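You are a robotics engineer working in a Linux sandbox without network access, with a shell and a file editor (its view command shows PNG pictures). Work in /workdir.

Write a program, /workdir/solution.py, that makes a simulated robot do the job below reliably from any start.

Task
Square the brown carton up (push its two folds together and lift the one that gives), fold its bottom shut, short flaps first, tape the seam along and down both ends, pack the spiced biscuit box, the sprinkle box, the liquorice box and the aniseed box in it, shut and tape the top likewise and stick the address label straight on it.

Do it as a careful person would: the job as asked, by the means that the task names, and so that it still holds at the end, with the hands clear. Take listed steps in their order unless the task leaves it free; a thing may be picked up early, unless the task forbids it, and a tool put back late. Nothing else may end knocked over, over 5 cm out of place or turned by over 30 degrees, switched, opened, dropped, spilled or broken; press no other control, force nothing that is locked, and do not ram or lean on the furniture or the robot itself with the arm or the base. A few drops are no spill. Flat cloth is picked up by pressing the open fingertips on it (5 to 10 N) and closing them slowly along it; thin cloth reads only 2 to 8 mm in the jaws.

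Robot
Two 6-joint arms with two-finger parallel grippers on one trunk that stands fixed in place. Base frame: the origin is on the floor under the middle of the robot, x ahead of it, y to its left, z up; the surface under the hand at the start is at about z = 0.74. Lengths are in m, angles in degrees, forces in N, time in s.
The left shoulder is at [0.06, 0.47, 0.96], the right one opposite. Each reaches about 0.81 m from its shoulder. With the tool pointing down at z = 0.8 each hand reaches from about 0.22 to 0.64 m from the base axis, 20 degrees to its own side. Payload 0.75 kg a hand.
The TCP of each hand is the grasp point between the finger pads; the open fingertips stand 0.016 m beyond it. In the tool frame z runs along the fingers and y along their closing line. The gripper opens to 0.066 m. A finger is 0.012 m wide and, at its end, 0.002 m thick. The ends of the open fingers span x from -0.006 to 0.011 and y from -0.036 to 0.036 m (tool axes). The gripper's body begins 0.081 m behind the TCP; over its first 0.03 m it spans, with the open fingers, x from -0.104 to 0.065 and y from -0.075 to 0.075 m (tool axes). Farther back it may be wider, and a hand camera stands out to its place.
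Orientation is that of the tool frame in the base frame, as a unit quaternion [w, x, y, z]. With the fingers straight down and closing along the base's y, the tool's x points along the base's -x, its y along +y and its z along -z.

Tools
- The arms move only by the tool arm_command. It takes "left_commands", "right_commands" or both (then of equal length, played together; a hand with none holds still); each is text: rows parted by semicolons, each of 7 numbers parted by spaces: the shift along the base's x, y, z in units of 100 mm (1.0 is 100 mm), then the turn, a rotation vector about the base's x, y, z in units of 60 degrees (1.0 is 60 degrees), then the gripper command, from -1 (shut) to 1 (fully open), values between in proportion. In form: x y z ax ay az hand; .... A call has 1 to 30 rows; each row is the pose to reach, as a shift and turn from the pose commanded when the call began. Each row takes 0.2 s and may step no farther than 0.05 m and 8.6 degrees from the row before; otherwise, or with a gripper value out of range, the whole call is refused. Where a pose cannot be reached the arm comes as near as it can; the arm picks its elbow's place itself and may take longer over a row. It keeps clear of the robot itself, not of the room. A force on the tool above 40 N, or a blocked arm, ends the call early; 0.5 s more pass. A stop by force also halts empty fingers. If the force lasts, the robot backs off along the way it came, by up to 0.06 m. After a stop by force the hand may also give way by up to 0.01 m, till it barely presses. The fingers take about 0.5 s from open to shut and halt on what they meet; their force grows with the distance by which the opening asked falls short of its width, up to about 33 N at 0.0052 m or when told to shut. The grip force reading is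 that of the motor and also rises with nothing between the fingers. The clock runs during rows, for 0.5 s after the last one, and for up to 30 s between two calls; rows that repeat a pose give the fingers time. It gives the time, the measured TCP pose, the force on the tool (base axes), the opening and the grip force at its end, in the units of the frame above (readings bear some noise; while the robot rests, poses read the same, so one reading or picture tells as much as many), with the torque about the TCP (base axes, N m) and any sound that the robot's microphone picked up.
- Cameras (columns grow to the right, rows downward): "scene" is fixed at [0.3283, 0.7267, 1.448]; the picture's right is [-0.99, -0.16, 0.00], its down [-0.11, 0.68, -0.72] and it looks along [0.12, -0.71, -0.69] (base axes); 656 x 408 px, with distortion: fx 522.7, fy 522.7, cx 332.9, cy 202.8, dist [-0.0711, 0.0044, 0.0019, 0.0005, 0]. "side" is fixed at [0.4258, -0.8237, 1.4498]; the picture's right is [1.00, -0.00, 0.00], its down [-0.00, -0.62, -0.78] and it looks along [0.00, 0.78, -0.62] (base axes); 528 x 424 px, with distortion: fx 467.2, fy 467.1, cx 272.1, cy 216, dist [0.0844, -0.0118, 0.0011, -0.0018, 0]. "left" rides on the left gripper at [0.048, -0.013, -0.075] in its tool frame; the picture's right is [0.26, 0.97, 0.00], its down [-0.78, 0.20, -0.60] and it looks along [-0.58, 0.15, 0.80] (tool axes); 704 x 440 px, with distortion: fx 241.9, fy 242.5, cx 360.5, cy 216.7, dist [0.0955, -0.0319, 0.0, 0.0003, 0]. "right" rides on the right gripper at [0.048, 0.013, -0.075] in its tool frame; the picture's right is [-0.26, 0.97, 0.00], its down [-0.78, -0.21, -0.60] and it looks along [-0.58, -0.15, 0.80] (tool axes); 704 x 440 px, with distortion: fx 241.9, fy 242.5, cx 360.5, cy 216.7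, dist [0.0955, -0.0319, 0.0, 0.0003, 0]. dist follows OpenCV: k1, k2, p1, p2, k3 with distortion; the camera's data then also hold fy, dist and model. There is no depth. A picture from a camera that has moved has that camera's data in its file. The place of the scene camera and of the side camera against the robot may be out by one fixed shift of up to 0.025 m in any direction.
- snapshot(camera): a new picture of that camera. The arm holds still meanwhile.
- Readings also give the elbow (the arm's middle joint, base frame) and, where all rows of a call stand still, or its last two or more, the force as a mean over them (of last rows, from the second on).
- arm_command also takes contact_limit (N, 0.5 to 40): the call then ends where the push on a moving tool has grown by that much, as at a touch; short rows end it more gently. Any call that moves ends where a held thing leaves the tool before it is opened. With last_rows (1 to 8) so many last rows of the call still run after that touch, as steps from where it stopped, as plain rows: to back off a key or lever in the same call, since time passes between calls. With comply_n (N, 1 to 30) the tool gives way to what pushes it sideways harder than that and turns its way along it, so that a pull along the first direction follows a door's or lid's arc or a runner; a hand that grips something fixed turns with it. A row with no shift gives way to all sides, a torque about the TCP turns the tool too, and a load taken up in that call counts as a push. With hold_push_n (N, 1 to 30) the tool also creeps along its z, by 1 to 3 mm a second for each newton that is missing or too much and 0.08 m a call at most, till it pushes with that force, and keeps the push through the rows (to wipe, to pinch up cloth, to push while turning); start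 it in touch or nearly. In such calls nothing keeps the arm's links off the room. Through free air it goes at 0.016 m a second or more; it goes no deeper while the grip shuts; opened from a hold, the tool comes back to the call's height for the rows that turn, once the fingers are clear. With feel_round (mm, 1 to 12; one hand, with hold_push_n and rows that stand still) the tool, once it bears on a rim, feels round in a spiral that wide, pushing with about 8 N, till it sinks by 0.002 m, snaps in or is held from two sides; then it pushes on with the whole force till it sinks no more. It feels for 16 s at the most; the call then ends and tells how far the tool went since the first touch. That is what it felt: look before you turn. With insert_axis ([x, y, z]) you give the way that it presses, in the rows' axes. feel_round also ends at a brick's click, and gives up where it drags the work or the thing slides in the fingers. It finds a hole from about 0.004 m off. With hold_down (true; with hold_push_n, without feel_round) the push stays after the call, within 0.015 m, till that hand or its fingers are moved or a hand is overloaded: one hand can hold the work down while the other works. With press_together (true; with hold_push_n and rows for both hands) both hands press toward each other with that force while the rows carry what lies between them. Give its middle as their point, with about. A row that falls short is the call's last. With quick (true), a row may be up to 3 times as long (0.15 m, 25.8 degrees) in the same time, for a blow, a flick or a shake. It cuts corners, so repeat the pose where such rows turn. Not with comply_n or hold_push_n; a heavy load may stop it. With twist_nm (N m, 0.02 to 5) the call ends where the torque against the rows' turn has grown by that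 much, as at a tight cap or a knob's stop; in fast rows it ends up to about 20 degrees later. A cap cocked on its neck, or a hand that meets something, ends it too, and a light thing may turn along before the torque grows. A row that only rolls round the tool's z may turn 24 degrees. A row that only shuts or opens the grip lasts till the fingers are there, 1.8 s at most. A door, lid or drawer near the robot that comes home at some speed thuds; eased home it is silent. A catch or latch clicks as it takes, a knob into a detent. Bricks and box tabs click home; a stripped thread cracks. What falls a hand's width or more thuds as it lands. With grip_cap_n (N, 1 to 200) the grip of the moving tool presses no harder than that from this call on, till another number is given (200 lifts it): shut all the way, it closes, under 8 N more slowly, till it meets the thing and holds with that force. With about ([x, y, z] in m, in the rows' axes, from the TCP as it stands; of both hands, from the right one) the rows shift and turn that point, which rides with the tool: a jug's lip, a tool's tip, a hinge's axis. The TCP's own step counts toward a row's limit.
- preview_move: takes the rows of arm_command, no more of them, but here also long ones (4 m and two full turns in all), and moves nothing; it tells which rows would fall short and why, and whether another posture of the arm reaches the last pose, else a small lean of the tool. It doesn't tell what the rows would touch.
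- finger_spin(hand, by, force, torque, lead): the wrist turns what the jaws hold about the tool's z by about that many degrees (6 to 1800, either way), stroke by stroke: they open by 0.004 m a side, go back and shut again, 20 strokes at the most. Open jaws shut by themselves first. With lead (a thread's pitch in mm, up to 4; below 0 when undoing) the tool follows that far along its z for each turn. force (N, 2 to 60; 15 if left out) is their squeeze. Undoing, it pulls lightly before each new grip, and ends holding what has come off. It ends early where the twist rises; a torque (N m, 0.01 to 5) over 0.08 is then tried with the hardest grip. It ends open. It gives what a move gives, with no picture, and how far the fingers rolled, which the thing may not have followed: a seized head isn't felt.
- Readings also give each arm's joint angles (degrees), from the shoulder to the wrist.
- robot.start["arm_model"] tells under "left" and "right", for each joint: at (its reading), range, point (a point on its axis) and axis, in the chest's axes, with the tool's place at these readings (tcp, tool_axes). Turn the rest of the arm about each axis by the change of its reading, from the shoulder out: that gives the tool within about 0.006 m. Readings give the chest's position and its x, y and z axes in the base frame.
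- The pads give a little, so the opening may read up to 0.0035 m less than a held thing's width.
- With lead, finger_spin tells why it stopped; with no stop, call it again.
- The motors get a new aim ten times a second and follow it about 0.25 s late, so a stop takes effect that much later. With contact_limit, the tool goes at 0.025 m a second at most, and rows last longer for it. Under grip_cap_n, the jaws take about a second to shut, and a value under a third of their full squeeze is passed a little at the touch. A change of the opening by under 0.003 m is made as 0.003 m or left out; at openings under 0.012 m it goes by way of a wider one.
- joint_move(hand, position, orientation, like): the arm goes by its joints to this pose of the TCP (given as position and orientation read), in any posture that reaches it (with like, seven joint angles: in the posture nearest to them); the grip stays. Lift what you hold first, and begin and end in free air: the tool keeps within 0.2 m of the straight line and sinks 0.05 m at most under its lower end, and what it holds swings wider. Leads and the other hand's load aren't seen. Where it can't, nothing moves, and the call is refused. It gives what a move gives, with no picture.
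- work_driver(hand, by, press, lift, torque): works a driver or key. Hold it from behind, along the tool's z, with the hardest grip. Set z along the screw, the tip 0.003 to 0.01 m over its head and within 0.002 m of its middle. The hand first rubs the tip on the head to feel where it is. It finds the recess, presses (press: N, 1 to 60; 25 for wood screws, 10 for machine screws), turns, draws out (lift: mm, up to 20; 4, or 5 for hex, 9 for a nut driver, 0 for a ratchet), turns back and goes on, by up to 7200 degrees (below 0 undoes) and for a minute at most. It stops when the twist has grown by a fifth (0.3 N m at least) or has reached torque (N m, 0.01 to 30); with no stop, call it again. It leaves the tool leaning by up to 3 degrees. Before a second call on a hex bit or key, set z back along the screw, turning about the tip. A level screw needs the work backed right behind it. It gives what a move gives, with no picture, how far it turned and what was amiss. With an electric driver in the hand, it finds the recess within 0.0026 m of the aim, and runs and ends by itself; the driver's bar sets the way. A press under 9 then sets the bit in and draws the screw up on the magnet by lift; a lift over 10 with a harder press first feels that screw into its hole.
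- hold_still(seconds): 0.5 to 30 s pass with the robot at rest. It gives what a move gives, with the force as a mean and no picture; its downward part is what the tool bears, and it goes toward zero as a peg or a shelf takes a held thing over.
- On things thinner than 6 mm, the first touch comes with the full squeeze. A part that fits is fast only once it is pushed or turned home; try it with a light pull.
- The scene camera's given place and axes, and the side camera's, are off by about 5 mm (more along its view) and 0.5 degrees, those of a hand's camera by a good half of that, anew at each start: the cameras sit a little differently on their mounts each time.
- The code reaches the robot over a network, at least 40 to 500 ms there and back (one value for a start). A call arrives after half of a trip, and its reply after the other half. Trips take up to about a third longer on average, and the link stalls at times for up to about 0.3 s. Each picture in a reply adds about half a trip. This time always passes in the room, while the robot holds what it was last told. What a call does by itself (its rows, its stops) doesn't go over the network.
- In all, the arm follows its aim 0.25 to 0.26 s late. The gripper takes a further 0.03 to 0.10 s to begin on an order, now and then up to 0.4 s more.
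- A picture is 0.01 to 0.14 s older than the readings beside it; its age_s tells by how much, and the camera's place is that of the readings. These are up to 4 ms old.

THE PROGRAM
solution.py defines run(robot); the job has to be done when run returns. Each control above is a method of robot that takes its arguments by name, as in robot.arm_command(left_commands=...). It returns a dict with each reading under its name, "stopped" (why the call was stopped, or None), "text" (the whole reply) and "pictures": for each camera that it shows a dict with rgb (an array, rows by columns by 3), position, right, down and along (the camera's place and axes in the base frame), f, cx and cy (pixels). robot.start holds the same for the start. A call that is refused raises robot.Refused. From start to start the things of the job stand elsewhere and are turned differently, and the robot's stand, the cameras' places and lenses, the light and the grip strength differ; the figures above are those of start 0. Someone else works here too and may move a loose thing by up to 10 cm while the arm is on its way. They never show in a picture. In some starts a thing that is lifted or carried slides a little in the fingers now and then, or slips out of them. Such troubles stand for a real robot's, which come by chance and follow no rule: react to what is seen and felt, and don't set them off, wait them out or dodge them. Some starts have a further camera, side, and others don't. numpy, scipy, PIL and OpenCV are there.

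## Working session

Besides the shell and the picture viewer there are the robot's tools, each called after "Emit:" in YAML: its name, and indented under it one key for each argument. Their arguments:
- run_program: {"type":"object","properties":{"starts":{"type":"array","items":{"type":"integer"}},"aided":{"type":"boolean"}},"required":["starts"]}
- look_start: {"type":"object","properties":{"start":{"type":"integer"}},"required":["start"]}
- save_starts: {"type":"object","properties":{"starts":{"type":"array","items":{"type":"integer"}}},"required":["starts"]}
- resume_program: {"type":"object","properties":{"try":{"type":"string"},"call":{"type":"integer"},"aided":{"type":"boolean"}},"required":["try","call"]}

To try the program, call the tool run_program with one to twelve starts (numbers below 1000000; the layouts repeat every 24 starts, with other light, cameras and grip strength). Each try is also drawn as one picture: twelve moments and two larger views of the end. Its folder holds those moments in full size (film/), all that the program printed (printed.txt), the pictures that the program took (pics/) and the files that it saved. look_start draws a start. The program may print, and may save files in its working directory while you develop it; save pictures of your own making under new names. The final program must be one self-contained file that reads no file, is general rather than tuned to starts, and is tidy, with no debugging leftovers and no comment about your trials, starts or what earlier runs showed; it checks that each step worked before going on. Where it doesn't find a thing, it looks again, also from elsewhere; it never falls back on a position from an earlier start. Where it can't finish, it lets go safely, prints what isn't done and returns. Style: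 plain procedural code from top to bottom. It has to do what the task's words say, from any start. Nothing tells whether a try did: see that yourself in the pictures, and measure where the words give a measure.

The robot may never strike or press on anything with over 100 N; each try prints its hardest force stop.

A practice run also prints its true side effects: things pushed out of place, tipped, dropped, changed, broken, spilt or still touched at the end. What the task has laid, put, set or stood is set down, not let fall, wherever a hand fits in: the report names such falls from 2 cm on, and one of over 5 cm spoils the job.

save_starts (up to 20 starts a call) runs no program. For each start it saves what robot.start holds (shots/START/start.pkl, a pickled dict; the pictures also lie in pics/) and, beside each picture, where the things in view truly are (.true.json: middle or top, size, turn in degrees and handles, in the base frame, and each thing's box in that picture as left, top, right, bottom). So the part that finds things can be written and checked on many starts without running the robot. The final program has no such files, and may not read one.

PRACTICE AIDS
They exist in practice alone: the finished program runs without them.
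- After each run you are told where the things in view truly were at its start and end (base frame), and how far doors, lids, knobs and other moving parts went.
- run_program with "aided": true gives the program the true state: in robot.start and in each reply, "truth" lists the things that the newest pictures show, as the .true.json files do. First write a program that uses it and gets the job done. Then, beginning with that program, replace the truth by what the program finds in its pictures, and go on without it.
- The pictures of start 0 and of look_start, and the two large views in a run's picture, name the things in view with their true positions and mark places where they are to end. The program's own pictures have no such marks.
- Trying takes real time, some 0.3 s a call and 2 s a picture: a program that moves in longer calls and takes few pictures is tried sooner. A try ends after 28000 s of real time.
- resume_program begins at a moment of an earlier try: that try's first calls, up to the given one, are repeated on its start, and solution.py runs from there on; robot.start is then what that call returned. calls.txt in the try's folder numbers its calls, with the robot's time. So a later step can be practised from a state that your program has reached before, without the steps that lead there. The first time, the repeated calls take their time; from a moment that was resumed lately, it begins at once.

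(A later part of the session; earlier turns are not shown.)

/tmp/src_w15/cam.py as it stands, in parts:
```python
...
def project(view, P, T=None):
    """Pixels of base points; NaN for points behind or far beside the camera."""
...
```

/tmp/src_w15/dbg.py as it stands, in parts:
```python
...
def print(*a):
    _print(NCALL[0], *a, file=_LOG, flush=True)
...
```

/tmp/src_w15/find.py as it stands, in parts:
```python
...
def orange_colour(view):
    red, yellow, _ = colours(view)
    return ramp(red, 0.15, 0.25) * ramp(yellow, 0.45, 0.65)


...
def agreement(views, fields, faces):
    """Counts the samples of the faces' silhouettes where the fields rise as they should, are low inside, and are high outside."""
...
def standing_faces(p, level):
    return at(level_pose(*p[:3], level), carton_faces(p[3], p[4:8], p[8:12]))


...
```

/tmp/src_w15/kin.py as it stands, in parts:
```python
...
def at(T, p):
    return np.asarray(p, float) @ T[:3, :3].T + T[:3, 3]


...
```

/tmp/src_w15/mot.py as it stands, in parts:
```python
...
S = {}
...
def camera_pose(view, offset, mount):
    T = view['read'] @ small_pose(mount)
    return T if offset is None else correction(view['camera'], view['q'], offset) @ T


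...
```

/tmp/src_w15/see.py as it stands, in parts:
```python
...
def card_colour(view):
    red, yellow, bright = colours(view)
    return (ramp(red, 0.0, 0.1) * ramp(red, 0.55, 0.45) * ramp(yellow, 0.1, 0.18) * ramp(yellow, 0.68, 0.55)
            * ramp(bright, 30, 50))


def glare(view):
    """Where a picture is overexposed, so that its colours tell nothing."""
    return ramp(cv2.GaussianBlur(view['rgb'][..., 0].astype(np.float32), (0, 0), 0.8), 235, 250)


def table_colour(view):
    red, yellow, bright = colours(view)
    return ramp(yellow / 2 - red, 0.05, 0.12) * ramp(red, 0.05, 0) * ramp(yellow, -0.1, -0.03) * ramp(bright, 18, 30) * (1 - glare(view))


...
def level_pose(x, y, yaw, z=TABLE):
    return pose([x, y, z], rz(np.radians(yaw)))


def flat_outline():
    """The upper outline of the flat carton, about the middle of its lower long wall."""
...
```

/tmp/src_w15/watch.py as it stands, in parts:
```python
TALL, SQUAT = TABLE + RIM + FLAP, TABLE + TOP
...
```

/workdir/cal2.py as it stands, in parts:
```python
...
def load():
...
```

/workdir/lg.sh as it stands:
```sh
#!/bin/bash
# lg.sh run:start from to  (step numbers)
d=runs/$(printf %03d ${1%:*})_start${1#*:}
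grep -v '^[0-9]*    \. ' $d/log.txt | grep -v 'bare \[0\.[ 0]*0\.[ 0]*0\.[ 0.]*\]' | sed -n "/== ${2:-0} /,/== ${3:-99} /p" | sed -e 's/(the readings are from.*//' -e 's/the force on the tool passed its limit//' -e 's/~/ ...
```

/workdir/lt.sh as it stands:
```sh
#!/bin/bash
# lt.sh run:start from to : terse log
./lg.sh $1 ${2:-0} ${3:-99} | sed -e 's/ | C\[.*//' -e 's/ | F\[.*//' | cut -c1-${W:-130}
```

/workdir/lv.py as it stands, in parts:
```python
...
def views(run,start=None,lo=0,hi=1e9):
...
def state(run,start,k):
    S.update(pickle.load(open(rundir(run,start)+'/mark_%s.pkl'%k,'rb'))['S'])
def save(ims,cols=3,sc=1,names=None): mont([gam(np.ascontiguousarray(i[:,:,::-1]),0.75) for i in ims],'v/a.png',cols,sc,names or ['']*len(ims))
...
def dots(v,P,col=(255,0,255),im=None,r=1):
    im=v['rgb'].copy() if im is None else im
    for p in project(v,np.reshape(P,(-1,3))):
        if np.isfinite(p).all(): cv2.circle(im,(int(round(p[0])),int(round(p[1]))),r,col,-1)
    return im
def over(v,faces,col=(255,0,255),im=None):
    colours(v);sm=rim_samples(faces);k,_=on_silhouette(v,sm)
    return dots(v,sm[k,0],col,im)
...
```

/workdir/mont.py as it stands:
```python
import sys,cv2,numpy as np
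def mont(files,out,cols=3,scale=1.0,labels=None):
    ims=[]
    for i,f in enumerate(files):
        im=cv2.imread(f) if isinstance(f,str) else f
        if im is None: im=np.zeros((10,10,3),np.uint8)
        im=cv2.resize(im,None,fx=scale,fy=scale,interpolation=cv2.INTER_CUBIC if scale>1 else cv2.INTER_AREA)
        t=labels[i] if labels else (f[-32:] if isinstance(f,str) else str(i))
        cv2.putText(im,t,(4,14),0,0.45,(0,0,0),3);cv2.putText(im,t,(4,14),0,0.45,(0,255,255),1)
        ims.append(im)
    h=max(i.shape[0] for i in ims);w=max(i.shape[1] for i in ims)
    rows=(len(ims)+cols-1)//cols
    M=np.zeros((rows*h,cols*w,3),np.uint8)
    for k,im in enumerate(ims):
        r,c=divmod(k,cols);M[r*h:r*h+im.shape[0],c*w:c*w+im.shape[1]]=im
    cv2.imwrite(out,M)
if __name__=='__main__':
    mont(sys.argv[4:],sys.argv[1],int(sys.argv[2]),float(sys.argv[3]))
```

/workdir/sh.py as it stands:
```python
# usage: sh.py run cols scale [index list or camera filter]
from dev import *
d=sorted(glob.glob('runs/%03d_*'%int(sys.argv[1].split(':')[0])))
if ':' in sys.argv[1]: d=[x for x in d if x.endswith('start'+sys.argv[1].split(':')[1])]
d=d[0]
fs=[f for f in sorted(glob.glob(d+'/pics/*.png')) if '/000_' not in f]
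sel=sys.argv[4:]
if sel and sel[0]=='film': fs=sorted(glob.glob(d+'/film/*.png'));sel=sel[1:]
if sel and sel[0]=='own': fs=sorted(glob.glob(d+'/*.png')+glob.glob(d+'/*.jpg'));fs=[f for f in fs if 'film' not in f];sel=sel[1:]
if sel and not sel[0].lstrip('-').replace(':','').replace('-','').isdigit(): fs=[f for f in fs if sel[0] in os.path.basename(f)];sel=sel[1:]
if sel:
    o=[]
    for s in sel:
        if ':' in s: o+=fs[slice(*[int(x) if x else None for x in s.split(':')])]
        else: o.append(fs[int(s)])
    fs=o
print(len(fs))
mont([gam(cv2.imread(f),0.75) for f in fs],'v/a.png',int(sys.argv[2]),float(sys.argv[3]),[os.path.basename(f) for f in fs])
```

```bash
cd /workdir && W=150 ./lt.sh 125:36 0 5 | grep -v "^[0-9]* *\. " | head -40; cat > a.py <<'E'
from lv import *
import sys
run,st_,lo,hi=map(int,sys.argv[1:5])
V=views(run,st_,lo,hi)
print([(v['n'],v['camera']) for v in V])
ims=[]
for v in V:
    f=np.maximum(card_colour(v) + orange_colour(v), 0.65 * glare(v)) - table_colour(v)
    im=None
    for a,col in zip(sys.argv[5:],((255,0,255),(0,255,255))):
        p=np.array(eval(a),float);p[:2]/=1000
        F=standing_faces(p,TALL if p[-1]==0 else SQUAT);im=over(v,F,col,im);print(v['camera'],agreement([v],[f],F))
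    ims+= [im, cv2.cvtColor(np.uint8(np.clip(f*127+127,0,255)),cv2.COLOR_GRAY2RGB)]
save(ims,2,1)
E
cp a.py vc.py; python3 vc.py 125 36 177 180 "[336,-93,22,-15,2,0,2,-5,0,0,0,0]" "[350,-90,15.5,-8,0,0,0,0,0,0,0,0]"
```

```text
0 == 0 find the things t=0
26 gauge -4 -1 -0.3
26 agree [82, 102, 98, 141, 109, 77, 94, 102, 90, 101, 104, 70, 73, 65, 70, 85, 72, 80]
35 == 1 make room round the spiced biscuit box t=42
35 == 2 make room round the sprinkle box t=42
40 box sprinkle box left 0.77 2
45 gripped 54.5 9.0
50 == 3 make room round the liquorice box t=76
55 box liquorice box left 0.77 5
60 gripped 49.2 10.4
65 == 4 make room round the aniseed box t=98
70 box aniseed box left 0.81 3
74 gripped 44.2 10.0
79 == 5 square the carton up t=122
[(177, 'left'), (178, 'right'), (179, 'scene'), (180, 'side')]
left [62. 15. 20.]
left [96.  0. 10.]
right [100.   0.  11.]
right [93.  0. 11.]
scene [74. 32.  6.]
scene [22. 42. 60.]
side [128.   0.  24.]
side [138.   2.  20.]
```

View /workdir/v/a.png

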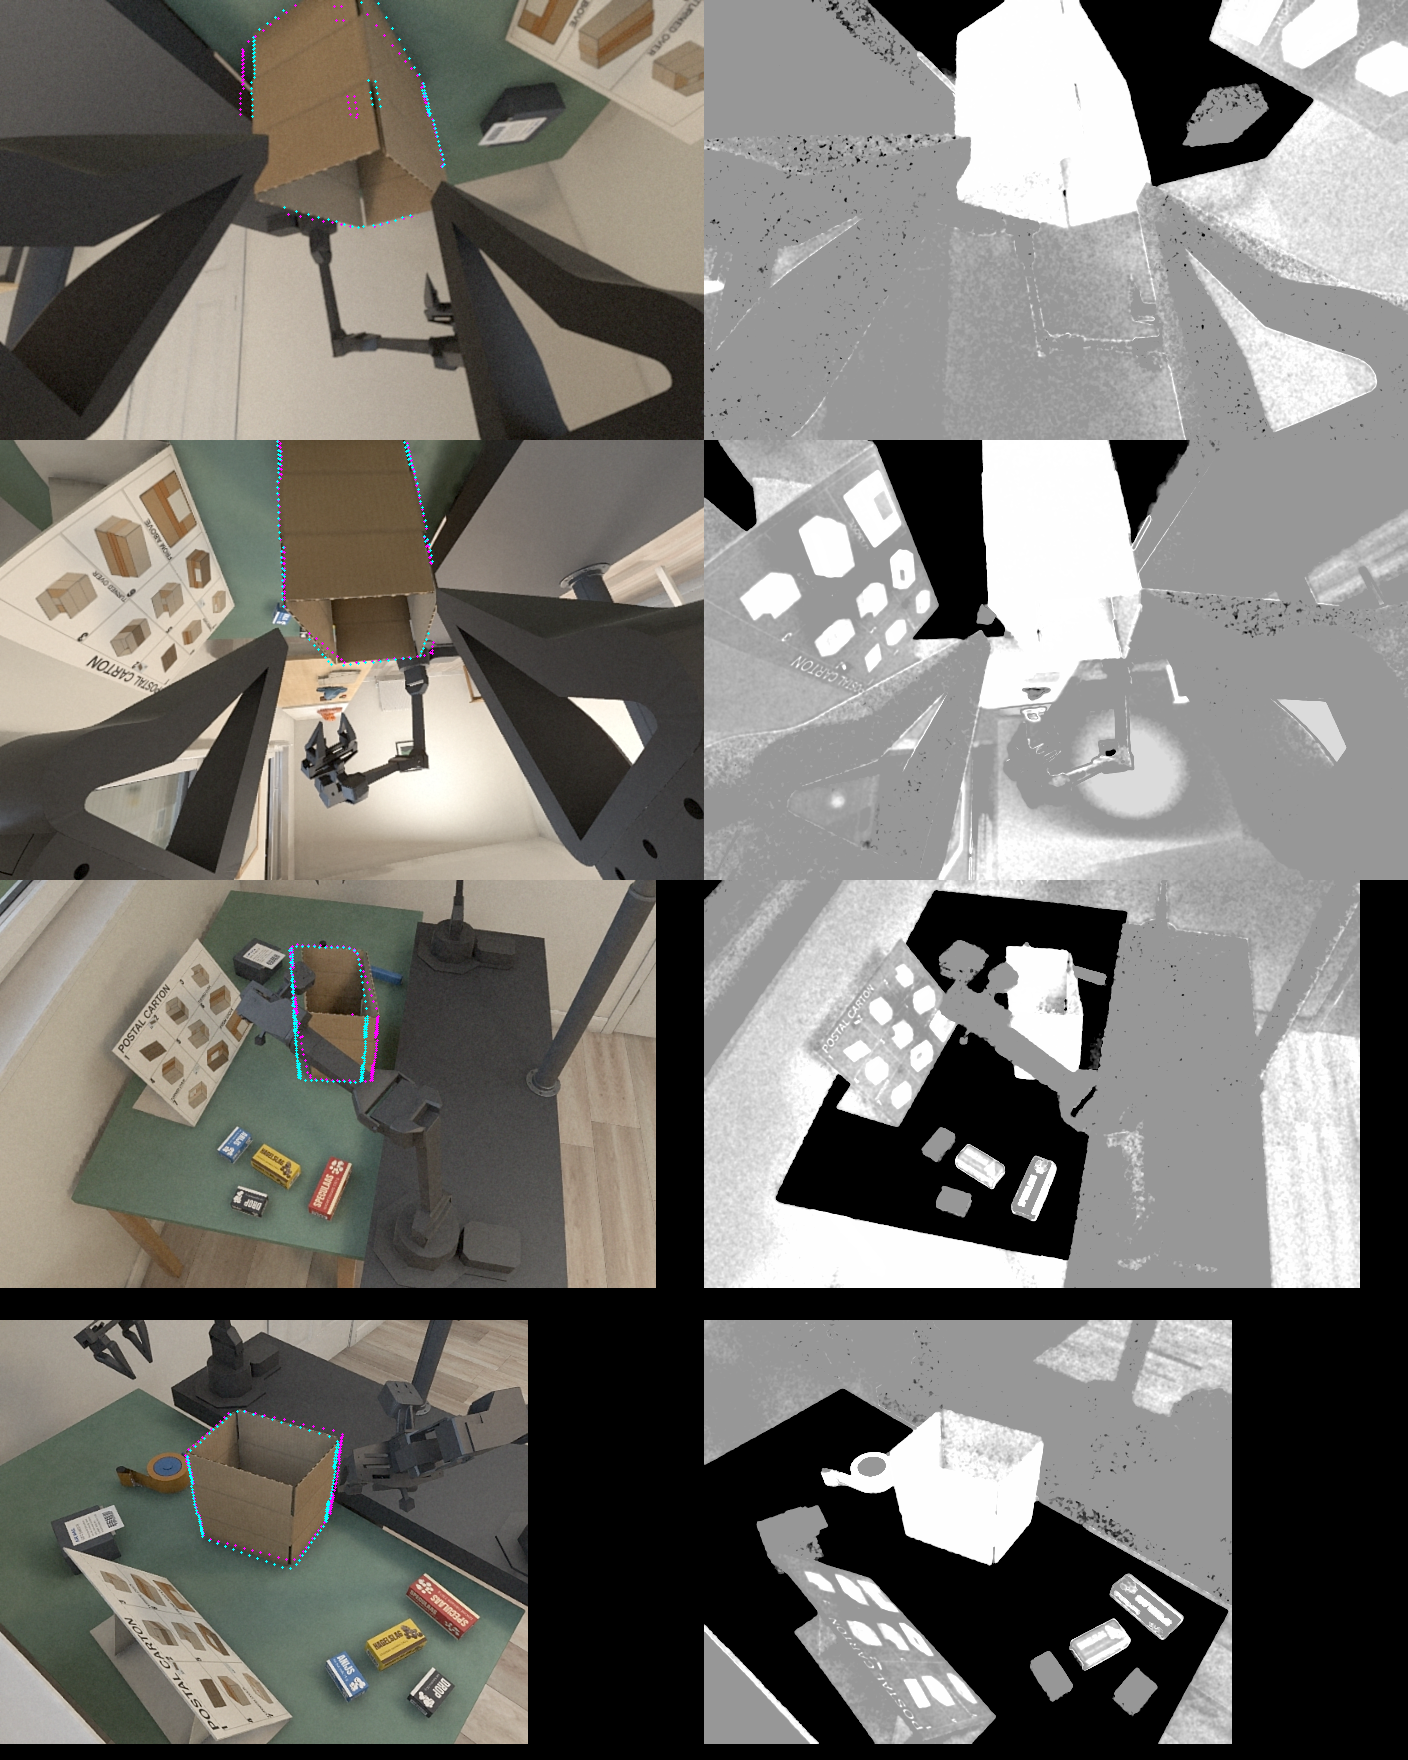

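```bash
cd /workdir && cat > a.py <<'E'
from lv import *
import sys
run,st_=map(int,sys.argv[1:3])
V=views(run,st_,0,35);state(run,st_,1)
print(S['mount'],S['offset'])
level,p=S['maybe'][0];C=level_pose(*p[:3]);ims=[]
for v in V:
    if v['camera'] in ('scene',):
        print(v['n'])
        v['T']=camera_pose(v,None,S['mount'][v['camera']]);im=dots(v,at(C,flat_outline()[:,0]),r=0)
        v['T']=v['read'];im=dots(v,at(C,flat_outline()[:,0]),(0,255,255),im,r=0)
        uv=project(v,C[:3,3][None])[0].astype(int);x0,y0=max(uv[0]-110,0),max(uv[1]-130,0)
        ims.append(cv2.resize(im[y0:y0+220,x0:x0+220],None,fx=3,fy=3,interpolation=cv2.INTER_NEAREST))
save(ims,2,1)
E
cp a.py vcal.py; python3 vcal.py 125 36; python3 - <<'E'
import glob,pickle,numpy as np
np.set_printoptions(precision=1,suppress=True,linewidth=200)
for f in sorted(glob.glob('/workdir/runs/12[45]*/mark_1.pkl')):
    m=pickle.load(open(f,'rb'))['S']['mount'];print(f.split('/')[3],m['scene'],m.get('side'),[l for l in open(f.replace('mark_1.pkl','log.txt')) if 'agree' in l][0].split('|')[0][10:32])
E
```

```text
{'left': array([ 2.612,  1.419,  3.533,  0.011, -0.118, -0.099]), 'right': array([ 0.872, -1.428, -0.38 , -0.042,  0.139,  0.117]), 'scene': array([10.448,  5.621,  2.524, -0.359,  0.538,  0.319]), 'side': array([ 2.868,  8.169, 14.798, -0.524,  0.209, -0.265])} {'left': array([-0.163,  0.306, -0.55 , -0.084,  2.425, -1.609,  0.485, -3.869,  0.026]), 'right': array([ 0.014,  0.086,  0.107, -0.899,  2.014,  4.236,  2.657,  3.419,  0.046])}
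2
30
34
124_start25 [-8.5  3.8 16.4 -0.4 -0.1 -0.1] [ 1.3  2.  14.2 -0.3 -0.1 -0.1]  [172, 173, 174, 195, 
124_start27 [-7.1  0.9  8.6 -0.2  0.1  0.2] [-3.5  5.   1.4 -0.3  0.1  0.1]  [186, 140, 123, 216, 
124_start28 [-2.7  6.6  3.7 -0.4 -0.1  0.2] [ 0.5  3.8 11.3 -0.3 -0.2  0.1]  [133, 128, 125, 184, 
124_start29 [ 5.1 -7.2 11.9  0.  -0.   0.1] [ 0.4  5.7  7.7 -0.2  0.3  0. ]  [207, 140, 132, 153, 
124_start30 [-0.   7.5 12.4 -0.4  0.1  0.4] [-3.   8.6  7.9 -0.4 -0.1 -0.1]  [130, 126, 134, 185, 
124_start32 [ 3.5  1.9 11.4 -0.1 -0.1  0. ] [-4.9  5.7  9.4 -0.1  0.   0.2]  [202, 152, 133, 126, 
124_start34 [-3.6  9.7  7.2 -0.3  0.3  0. ] [ 8.5  3.3  4.4 -0.2 -0.  -0.2]  [184, 136, 136, 213, 
124_start35 [-12.5   1.2  11.3  -0.3  -0.1   0.1] [ 4.8  2.8 10.3 -0.5  0.1  0.4]  [117, 129, 155, 137, 
124_start39 [ 2.2  2.7 20.9 -0.3 -0.2 -0.2] [-3.6  0.4 13.8 -0.2 -0.2 -0.2]  [153, 137, 114, 213, 
124_start41 [ 6.   2.1 13.2 -0.2  0.4 -0.1] [-6.7  3.2 11.7  0.  -0.  -0.1]  [193, 165, 105, 153, 
125_start25 [-8.9  4.1 16.3 -0.4 -0.1 -0.1] [ 1.4  2.1 14.1 -0.3 -0.1 -0.1]  [170, 173, 171, 194, 
125_start27 [-7.3  0.9  8.6 -0.2  0.1  0.2] [-3.7  5.1  1.3 -0.3  0.1  0.1]  [186, 140, 122, 216, 
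125_start31 [ 5.7  4.5 11.9 -0.2  0.2 -0.2] [-0.8 -3.2  7.5 -0.2 -0.1  0.1]  [146, 163, 189, 145, 
125_start36 [10.4  5.6  2.5 -0.4  0.5  0.3] [ 2.9  8.2 14.8 -0.5  0.2 -0.3]  [82, 102, 98, 141, 10
125_start37 [-3.2  2.1 11.5 -0.3  0.  -0.4] [ 2.3 -0.1  5.9 -0.3  0.3  0.3]  [216, 130, 124, 201, 
125_start38 [ 1.   3.1  7.4 -0.4  0.2  0.3] [ 4.6 -2.6  9.3 -0.1  0.1 -0.4]  [177, 154, 137, 170, 
125_start39 [ 2.   2.7 20.9 -0.3 -0.2 -0.2] [-3.5  0.4 13.9 -0.2 -0.2 -0.2]  [152, 137, 116, 212, 
125_start40 [-2.1  4.9 11.3 -0.3 -0.   0.1] [ 2.7  4.   3.1  0.1  0.1 -0.1]  [145, 136, 144, 135, 
125_start43 [ 2.3  9.1  0.9 -0.2  0.4  0. ] [ 5.4  0.2 15.4 -0.3  0.  -0.1]  [193, 146, 122, 215, 
125_start45 [-8.4  4.7  8.8 -0.5 -0.4  0.4] [-4.2  7.   5.8 -0.3 -0.3 -0.1]  [135, 117, 116, 188, 
125_start46 [-4.6 -0.2 15.8 -0.2  0.2  0.3] [ 5.2  0.6  7.3 -0.   0.2  0.1]  [149, 126, 120, 214, 
125_start47 [-2.2 11.2  8.4 -0.6  0.3  0.1] [ 1.9  1.7  4.8 -0.3  0.5 -0.3]  [205, 126, 116, 210, 
```

View /workdir/v/a.png

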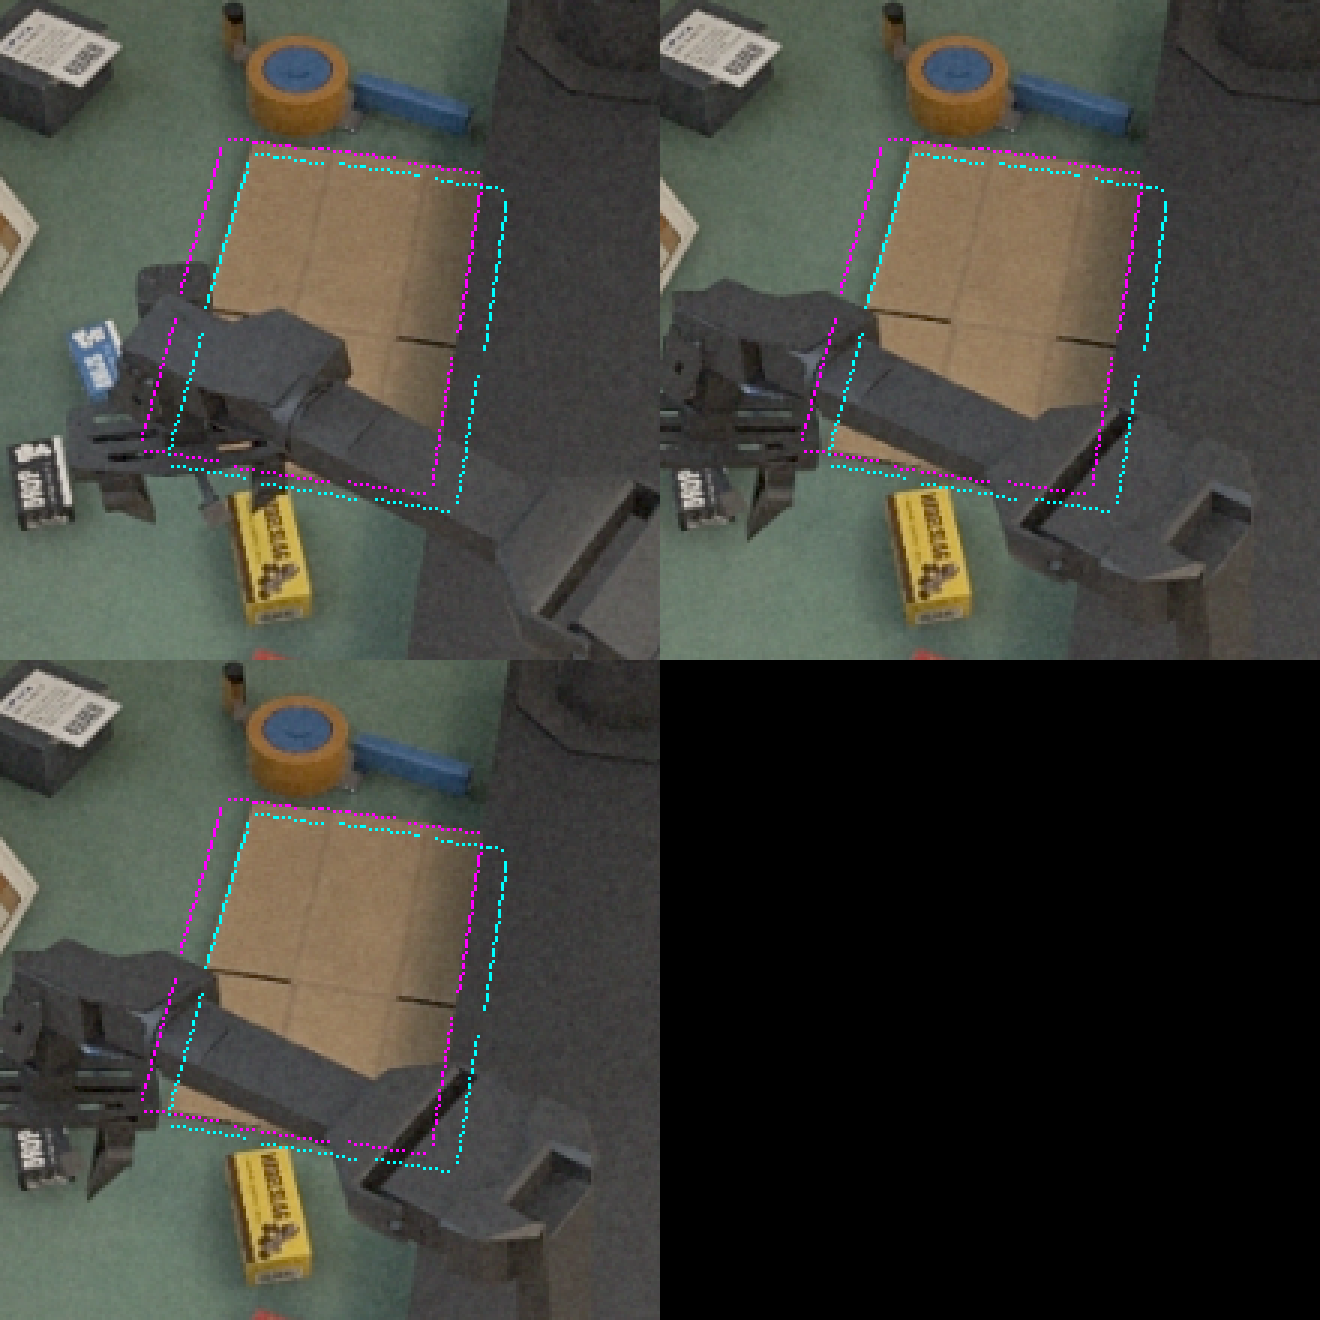

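```bash
cd /workdir && W=150 ./lt.sh 125:43 13 | head -44; echo ======; W=140 ./lt.sh 125:45 8 | head -60
```

```text
432 == 13 pack the aniseed box t=726
437 watch q0.87 squat [379 33] y1 a1 [3 1 -4 -1] ERR 1 2 y0.3
444 caged
445 MOVED since 444 spiced biscuit [0.414, 0.078, 0.767] [0.386, 0.128, 0.767] 91.0 99.0
445 MOVED since 444 sprinkle box [0.325, 0.077, 0.767] [0.299, 0.114, 0.767] -89.0 -81.0
445 MOVED since 444 liquorice box [0.417, 0.077, 0.802] [0.389, 0.127, 0.802] -89.0 -80.0
445 shoved
451 watch q0.89 squat [359 82] y9 a1 [-1 2 -2 0] ERR 1 1 y0.3
456 box aniseed box left 0.88 1
461 gripped 0.8 0.1
461 Trouble: the left hand does not hold what it should
472 watch q0.89 squat [359 82] y9 a1 [-1 2 -2 0] ERR 1 2 y0.3
474 inside 0.00
479 watch q0.89 squat [359 82] y9 a1 [0 2 -2 0] ERR 2 2 y0.2
484 box aniseed box left 0.89 115
489 search aniseed box 0.82
489 Trouble: the aniseed box is not where it was
500 watch q0.89 squat [359 82] y9 a1 [-1 2 -2 0] ERR 1 2 y0.3
502 inside 0.00
507 watch q0.87 squat [359 82] y9 a1 [3 2 -2 0] ERR 1 2 y0.3
511 TEXT the left forearm leant on something, up to 16 N (array([43., 66., 40., -25., 32., 35.]), array([43., 68., 41., -26., 30., 36.]))
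511 hook 45 9 -5 32
512 TEXT the left forearm leant on something, up to 16 N (array([36., 55., 66., 34., 17., -42.]), array([36., 56., 67., 35., 16., -43.]))
512 MOVED since 511 spiced biscuit [0.386, 0.128, 0.767] [0.38, 0.155, 0.767] 99.0 104.0
512 MOVED since 511 sprinkle box [0.298, 0.114, 0.767] [0.294, 0.133, 0.767] -80.0 -76.0
512 MOVED since 511 liquorice box [0.389, 0.128, 0.802] [0.383, 0.154, 0.802] -80.0 -76.0
512 hooked 5 -3 12
518 search aniseed box 0.82
518 now 631 38 11
523 watch q0.88 squat [358 106] y13 a1 [-1 2 0 0] ERR 2 2 y-0.2
525 inside 0.00
530 watch q0.85 squat [357 105] y14 a1 [3 2 -1 0] ERR 1 0 y0.2
537 caged
538 MOVED since 537 spiced biscuit [0.381, 0.157, 0.767] [0.387, 0.132, 0.768] 104.0 99.0
538 MOVED since 537 sprinkle box [0.295, 0.134, 0.767] [0.299, 0.119, 0.767] -75.0 -81.0
538 MOVED since 537 liquorice box [0.384, 0.156, 0.802] [0.39, 0.131, 0.803] -75.0 -81.0
538 shoved
544 watch q0.90 squat [360 87] y8 a1 [-2 2 -1 0] ERR 2 2 y-0.7
548 TEXT the left forearm leant on something, up to 17 N (array([43., 67., 39., -26., 32., 35.]), array([43., 68., 41., -26., 30., 36.]))
548 hook 45 9 -7 33
549 TEXT the left forearm leant on something, up to 17 N (array([36., 55., 66., 36., 17., -44.]), array([36., 56., 67., 35., 16., -43.]))
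549 MOVED since 548 spiced biscuit [0.386, 0.132, 0.767] [0.381, 0.158, 0.767] 99.0 103.0
549 MOVED since 548 sprinkle box [0.298, 0.118, 0.767] [0.294, 0.138, 0.767] -81.0 -77.0
549 MOVED since 548 liquorice box [0.389, 0.131, 0.802] [0.383, 0.157, 0.802] -81.0 -77.0
======
188 == 8 tape the bottom t=312
194 caged
195 shoved
201 watch q0.86 tall [385 -103] y48 a-1 [31 30 44 79] ERR -3 -3 y1.0
206 search tape gun 0.99
211 gun 0.97 3
215 grasp 21.7
219 held 0.84
273 Trouble: the tape gun does not bear on the carton
274 STOP stopped in row 1 (left hand): at 54 N 
277 TEXT right hand out of reach, approached as far as the arm can: row 25 (row 25: joint 6 at its end (1 is at the shoulder); short by 0.00
277 Trouble: a move was cut short: out of reach
292 watch q0.91 tall [367 -96] y48 a-1 [27 21 -6 18] ERR -4 -2 y0.5
295 cover 0.09 0 0
300 watch q0.86 tall [368 -95] y48 a-1 [26 24 27 22] ERR -4 -1 y0.2
305 search tape gun 0.99
310 gun 0.95 1
315 grasp 22.0
319 held 0.86
373 Trouble: the tape gun does not bear on the carton
389 watch q0.88 tall [338 -64] y47 a-0 [19 25 28 18] ERR -2 -1 y0.0
392 cover 0.22 0 0
397 watch q0.89 tall [338 -65] y48 a-0 [19 25 3 20] ERR -1 -2 y0.3
404 caged
405 shoved
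411 watch q0.89 tall [384 -101] y48 a-1 [20 22 6 20] ERR -3 -3 y0.1
414 cover 0.17 0 0
419 watch q0.89 tall [384 -101] y49 a-1 [20 21 6 20] ERR -3 -3 y0.2
424 search tape gun 0.99
429 gun 0.96 2
434 grasp 21.7
438 held 0.83
495 Trouble: the tape gun does not bear on the carton
511 watch q0.90 tall [352 -67] y49 a0 [21 18 -28 8] ERR -1 -0 y0.2
514 cover 0.26 0 0
519 watch q0.90 tall [352 -70] y49 a-0 [18 23 3 20] ERR -1 -3 y0.3
527 caged
528 shoved
534 watch q0.88 tall [383 -102] y48 a-1 [18 20 7 19] ERR -3 -3 y0.1
537 cover 0.26 0 0
542 watch q0.88 tall [383 -103] y48 a-1 [18 20 8 19] ERR -3 -3 y-0.0
547 search tape gun 0.99
552 gun 0.96 3
556 grasp 21.7
560 held 0.81
614 Trouble: the tape gun does not bear on the carton
630 watch q0.90 tall [351 -66] y49 a-0 [21 18 -27 7] ERR -2 -1 y-0.5
633 cover 0.26 0 0
638 watch q0.89 tall [352 -68] y49 a-0 [18 24 3 17] ERR -2 -3 y-0.6
646 caged
647 shoved
653 watch q0.89 tall [385 -105] y49 a-1 [19 21 7 19] ERR -3 -3 y0.4
656 cover 0.22 0 0
661 watch q0.90 tall [385 -105] y49 a-1 [19 21 7 19] ERR -3 -3 y0.4
666 search tape gun 0.99
671 gun 0.98 1
675 grasp 21.7
679 held 0.83
738 Trouble: the tape gun does not bear on the carton
754 watch q0.90 tall [356 -69] y49 a-0 [21 18 -24 9] ERR -3 -1 y0.6
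```

```bash
cd /workdir && sed -n '/== 7 /,/^292/p' runs/125_start45/log.txt | cut -c1-175 | sed -e 's/ t90//' | head -60; python3 sh.py 125:45 4 0.75 film
```

```text
144 == 7 fold the bottom shut t=226
149   bare [0. 0. 0. 0.] | C[254 -105 876] y-73 w79 L0 R-0 F-1 B-5 F[-2  0  2][1 0 2]
153   grasp 2.5 | C[252 -105 876] y-73 t89 w79 L0 R-0 F-2 B-5 F[0 0 3][0 0 2]
154   first | C[254 -105 876] y-73 w90 L0 R61 F-3 B-5 F[0 2 3][-3 -8  2]
155   R90 | C[255 -104 876] y-72 w90 L0 R80 F-3 B-5 F[0 2 3][-5 -8  1]
156   Rmax | C[243 -110 876] y-78 w86 L0 R142 F-2 B-5 F[ 1 -1  0][ 2 11  5]
158   Rrest | C[252 -107 876] y-72 w87 L0 R81 F-1 B-6 F[ 1 -5  0][ 4  4 -1]
163   watch q0.83 tall [337 -85] y18 a-5 [-1 -6  0 85] ERR -4 1 y-0.7 | C[252 -107 876] y-72 w87 L0 R81 F-1 B-6 F[-5  2 -3][-1  0 -3]
168   bare [0. 0. 0. 0.] | C[252 -107 876] y-72 w87 L0 R81 F-1 B-6 F[0 0 3][0 0 3]
172   grasp 2.5 | C[251 -108 876] y-73 w87 L0 R81 F-1 B-6 F[ 0 -1  2][3 1 0]
173   L | C[256 -108 876] y-75 w87 L74 R79 F-3 B-8 F[-1  2 12][3 0 2]
174   L | C[254 -108 876] y-74 w89 L95 R79 F-3 B-8 F[ 1 -1  5][4 1 0]
175   near | C[252 -106 876] y-72 w88 L96 R85 F47 B-8 F[ 0 -1  5][-4 -2  3]
178   far | C[247 -116 876] y-69 w89 L88 R87 F49 B39 F[ 6  6 20][-4 -5  1]
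182   both | C[231 -125 876] y-64 w89 L89 R88 F68 B52 F[7 1 8][-5 -6 24]
183   rest | C[224 -130 876] y-66 w90 L86 R86 F33 B30 F[-2  2 -2][5 2 0]
188   watch q0.79 tall [305 -95] y24 a-2 [36 33 74 79] ERR -4 1 y-0.3 | C[224 -130 876] y-66 w90 L86 R86 F33 B30 F[ 2 -1 -2][-5  1 -3]
188 == 8 tape the bottom t=312
193   bare [0. 0. 0. 0.] | C[224 -130 876] y-66 w90 L86 R86 F33 B30 F[0 0 2][1 0 2]
194   caged | C[224 -132 876] y-66 w90 L86 R86 F33 B30 F[-4  5  0][-2 -4 -1]
195   shoved | C[325 -166 876] y-43 w90 L85 R86 F32 B30 F[ 3 -3 -2][-6 -2 -1]
201   watch q0.86 tall [385 -103] y48 a-1 [31 30 44 79] ERR -3 -3 y1.0 | C[325 -166 876] y-43 w90 L85 R86 F32 B30 F[-7  1 -3][-6  0 -3]
206   search tape gun 0.99 | C[325 -166 876] y-43 w90 L85 R86 F32 B30 F[-4  1 -2][6 1 2]
211   gun 0.97 3 | C[325 -166 876] y-43 w90 L85 R86 F32 B30 F[-2  2 -1][1 0 3]
215   grasp 21.7 | C[325 -166 876] y-43 w90 L85 R86 F32~ B30 F[-2  1 -1][-1  0  0]
219   held 0.84 | C[325 -166 876] y-43 w90 L85 R86 F32 B30 F[ 1 -1  2][-8 -2 -8]
223   bare [0. 0. 0. 0.] | C[325 -166 876] y-43 w90 L85 R86 F32 B30 F[ 1 -1  2][-8 -2 -8]
238    . 2 -149 -77 | -4 -147 -83 | 1 -148 -83 | 325 -170 F-5 M-0.03 
239    . 4 -149 -73 | -1 -149 -78 | 5 -152 -78 | 325 -170 F-4 M-0.03 
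240    . 5 -129 -73 | -1 -138 -82 | 2 -139 -81 | 325 -170 F-5 M-0.27 
241    . 6 -125 -73 | -1 -137 -83 | 4 -139 -82 | 325 -170 F-4 M-0.32 
242    . 6 -121 -73 | -0 -137 -83 | 6 -139 -82 | 325 -170 F-4 M-0.38 
243    . 6 -117 -73 | -1 -136 -82 | 4 -139 -82 | 325 -170 F-4 M-0.50 
244    . 7 -113 -73 | -0 -135 -82 | 7 -139 -83 | 325 -170 F-4 M-0.70 
245    . 7 -109 -73 | -1 -134 -83 | 6 -140 -84 | 325 -171 F-3 M-0.84 
246    . 7 -109 -23 | -2 -131 -38 | 5 -141 -41 | 324 -171 F-8 M-0.73 
248    . 1 -150 -78 | -4 -146 -83 | 4 -151 -85 | 324 -171 F-5 M-0.00 
249    . 4 -152 -74 | -1 -148 -79 | 8 -153 -81 | 324 -171 F-6 M0.00 
250    . 4 -132 -74 | -1 -134 -83 | 7 -139 -85 | 324 -171 F-4 M-0.14 
251    . 5 -128 -74 | -1 -134 -83 | 9 -140 -85 | 324 -171 F-5 M-0.18 
252    . 5 -124 -74 | -0 -134 -83 | 7 -140 -85 | 324 -171 F-5 M-0.27 
253    . 5 -120 -74 | -1 -134 -83 | 8 -140 -85 | 324 -171 F-5 M-0.44 
254    . 6 -116 -74 | -1 -135 -83 | 8 -140 -84 | 324 -171 F-5 M-0.52 
255    . 6 -112 -74 | -2 -135 -83 | 7 -141 -85 | 324 -171 F-4 M-0.71 
256    . 7 -108 -74 | -1 -133 -83 | 8 -141 -85 | 324 -171 F-4 M-0.75 
257    . 8 -104 -74 | -1 -131 -82 | 9 -140 -86 | 324 -171 F-5 M-0.80 
258    . 8 -100 -74 | 0 -129 -82 | 10 -140 -85 | 324 -171 F-5 M-0.87 
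259    . 8 -100 -24 | -1 -126 -37 | 8 -139 -42 | 324 -171 F-8 M-0.93 
261    . 1 -148 -77 | -4 -146 -82 | 8 -151 -85 | 324 -172 F-6 M-0.03 
262    . 3 -150 -74 | -1 -148 -79 | 14 -153 -82 | 324 -172 F-5 M-0.01 
263    . 4 -130 -74 | -3 -135 -85 | 10 -139 -88 | 324 -172 F-5 M-0.16 
264    . 6 -126 -74 | -1 -135 -86 | 13 -140 -88 | 324 -172 F-5 M-0.23 
265    . 6 -122 -74 | -0 -135 -85 | 14 -139 -88 | 324 -172 F-4 M-0.39 
266    . 6 -118 -74 | -1 -135 -84 | 13 -141 -87 | 324 -172 F-4 M-0.53 
267    . 6 -114 -74 | -1 -135 -84 | 13 -140 -87 | 324 -172 F-6 M-0.66 
268    . 7 -110 -74 | -1 -134 -84 | 13 -141 -87 | 324 -172 F-4 M-0.77 
269    . 7 -106 -74 | 0 -133 -84 | 13 -140 -88 | 324 -172 F-4 M-0.84 
270    . 7 -102 -74 | 1 -131 -84 | 13 -141 -88 | 324 -172 F-4 M-0.87 
271    . 7 -98 -74 | -0 -129 -83 | 12 -141 -89 | 324 -172 F-5 M-0.89 
272    . 7 -94 -74 | 0 -124 -83 | 15 -140 -89 | 324 -172 F-4 M-0.95 
12
```

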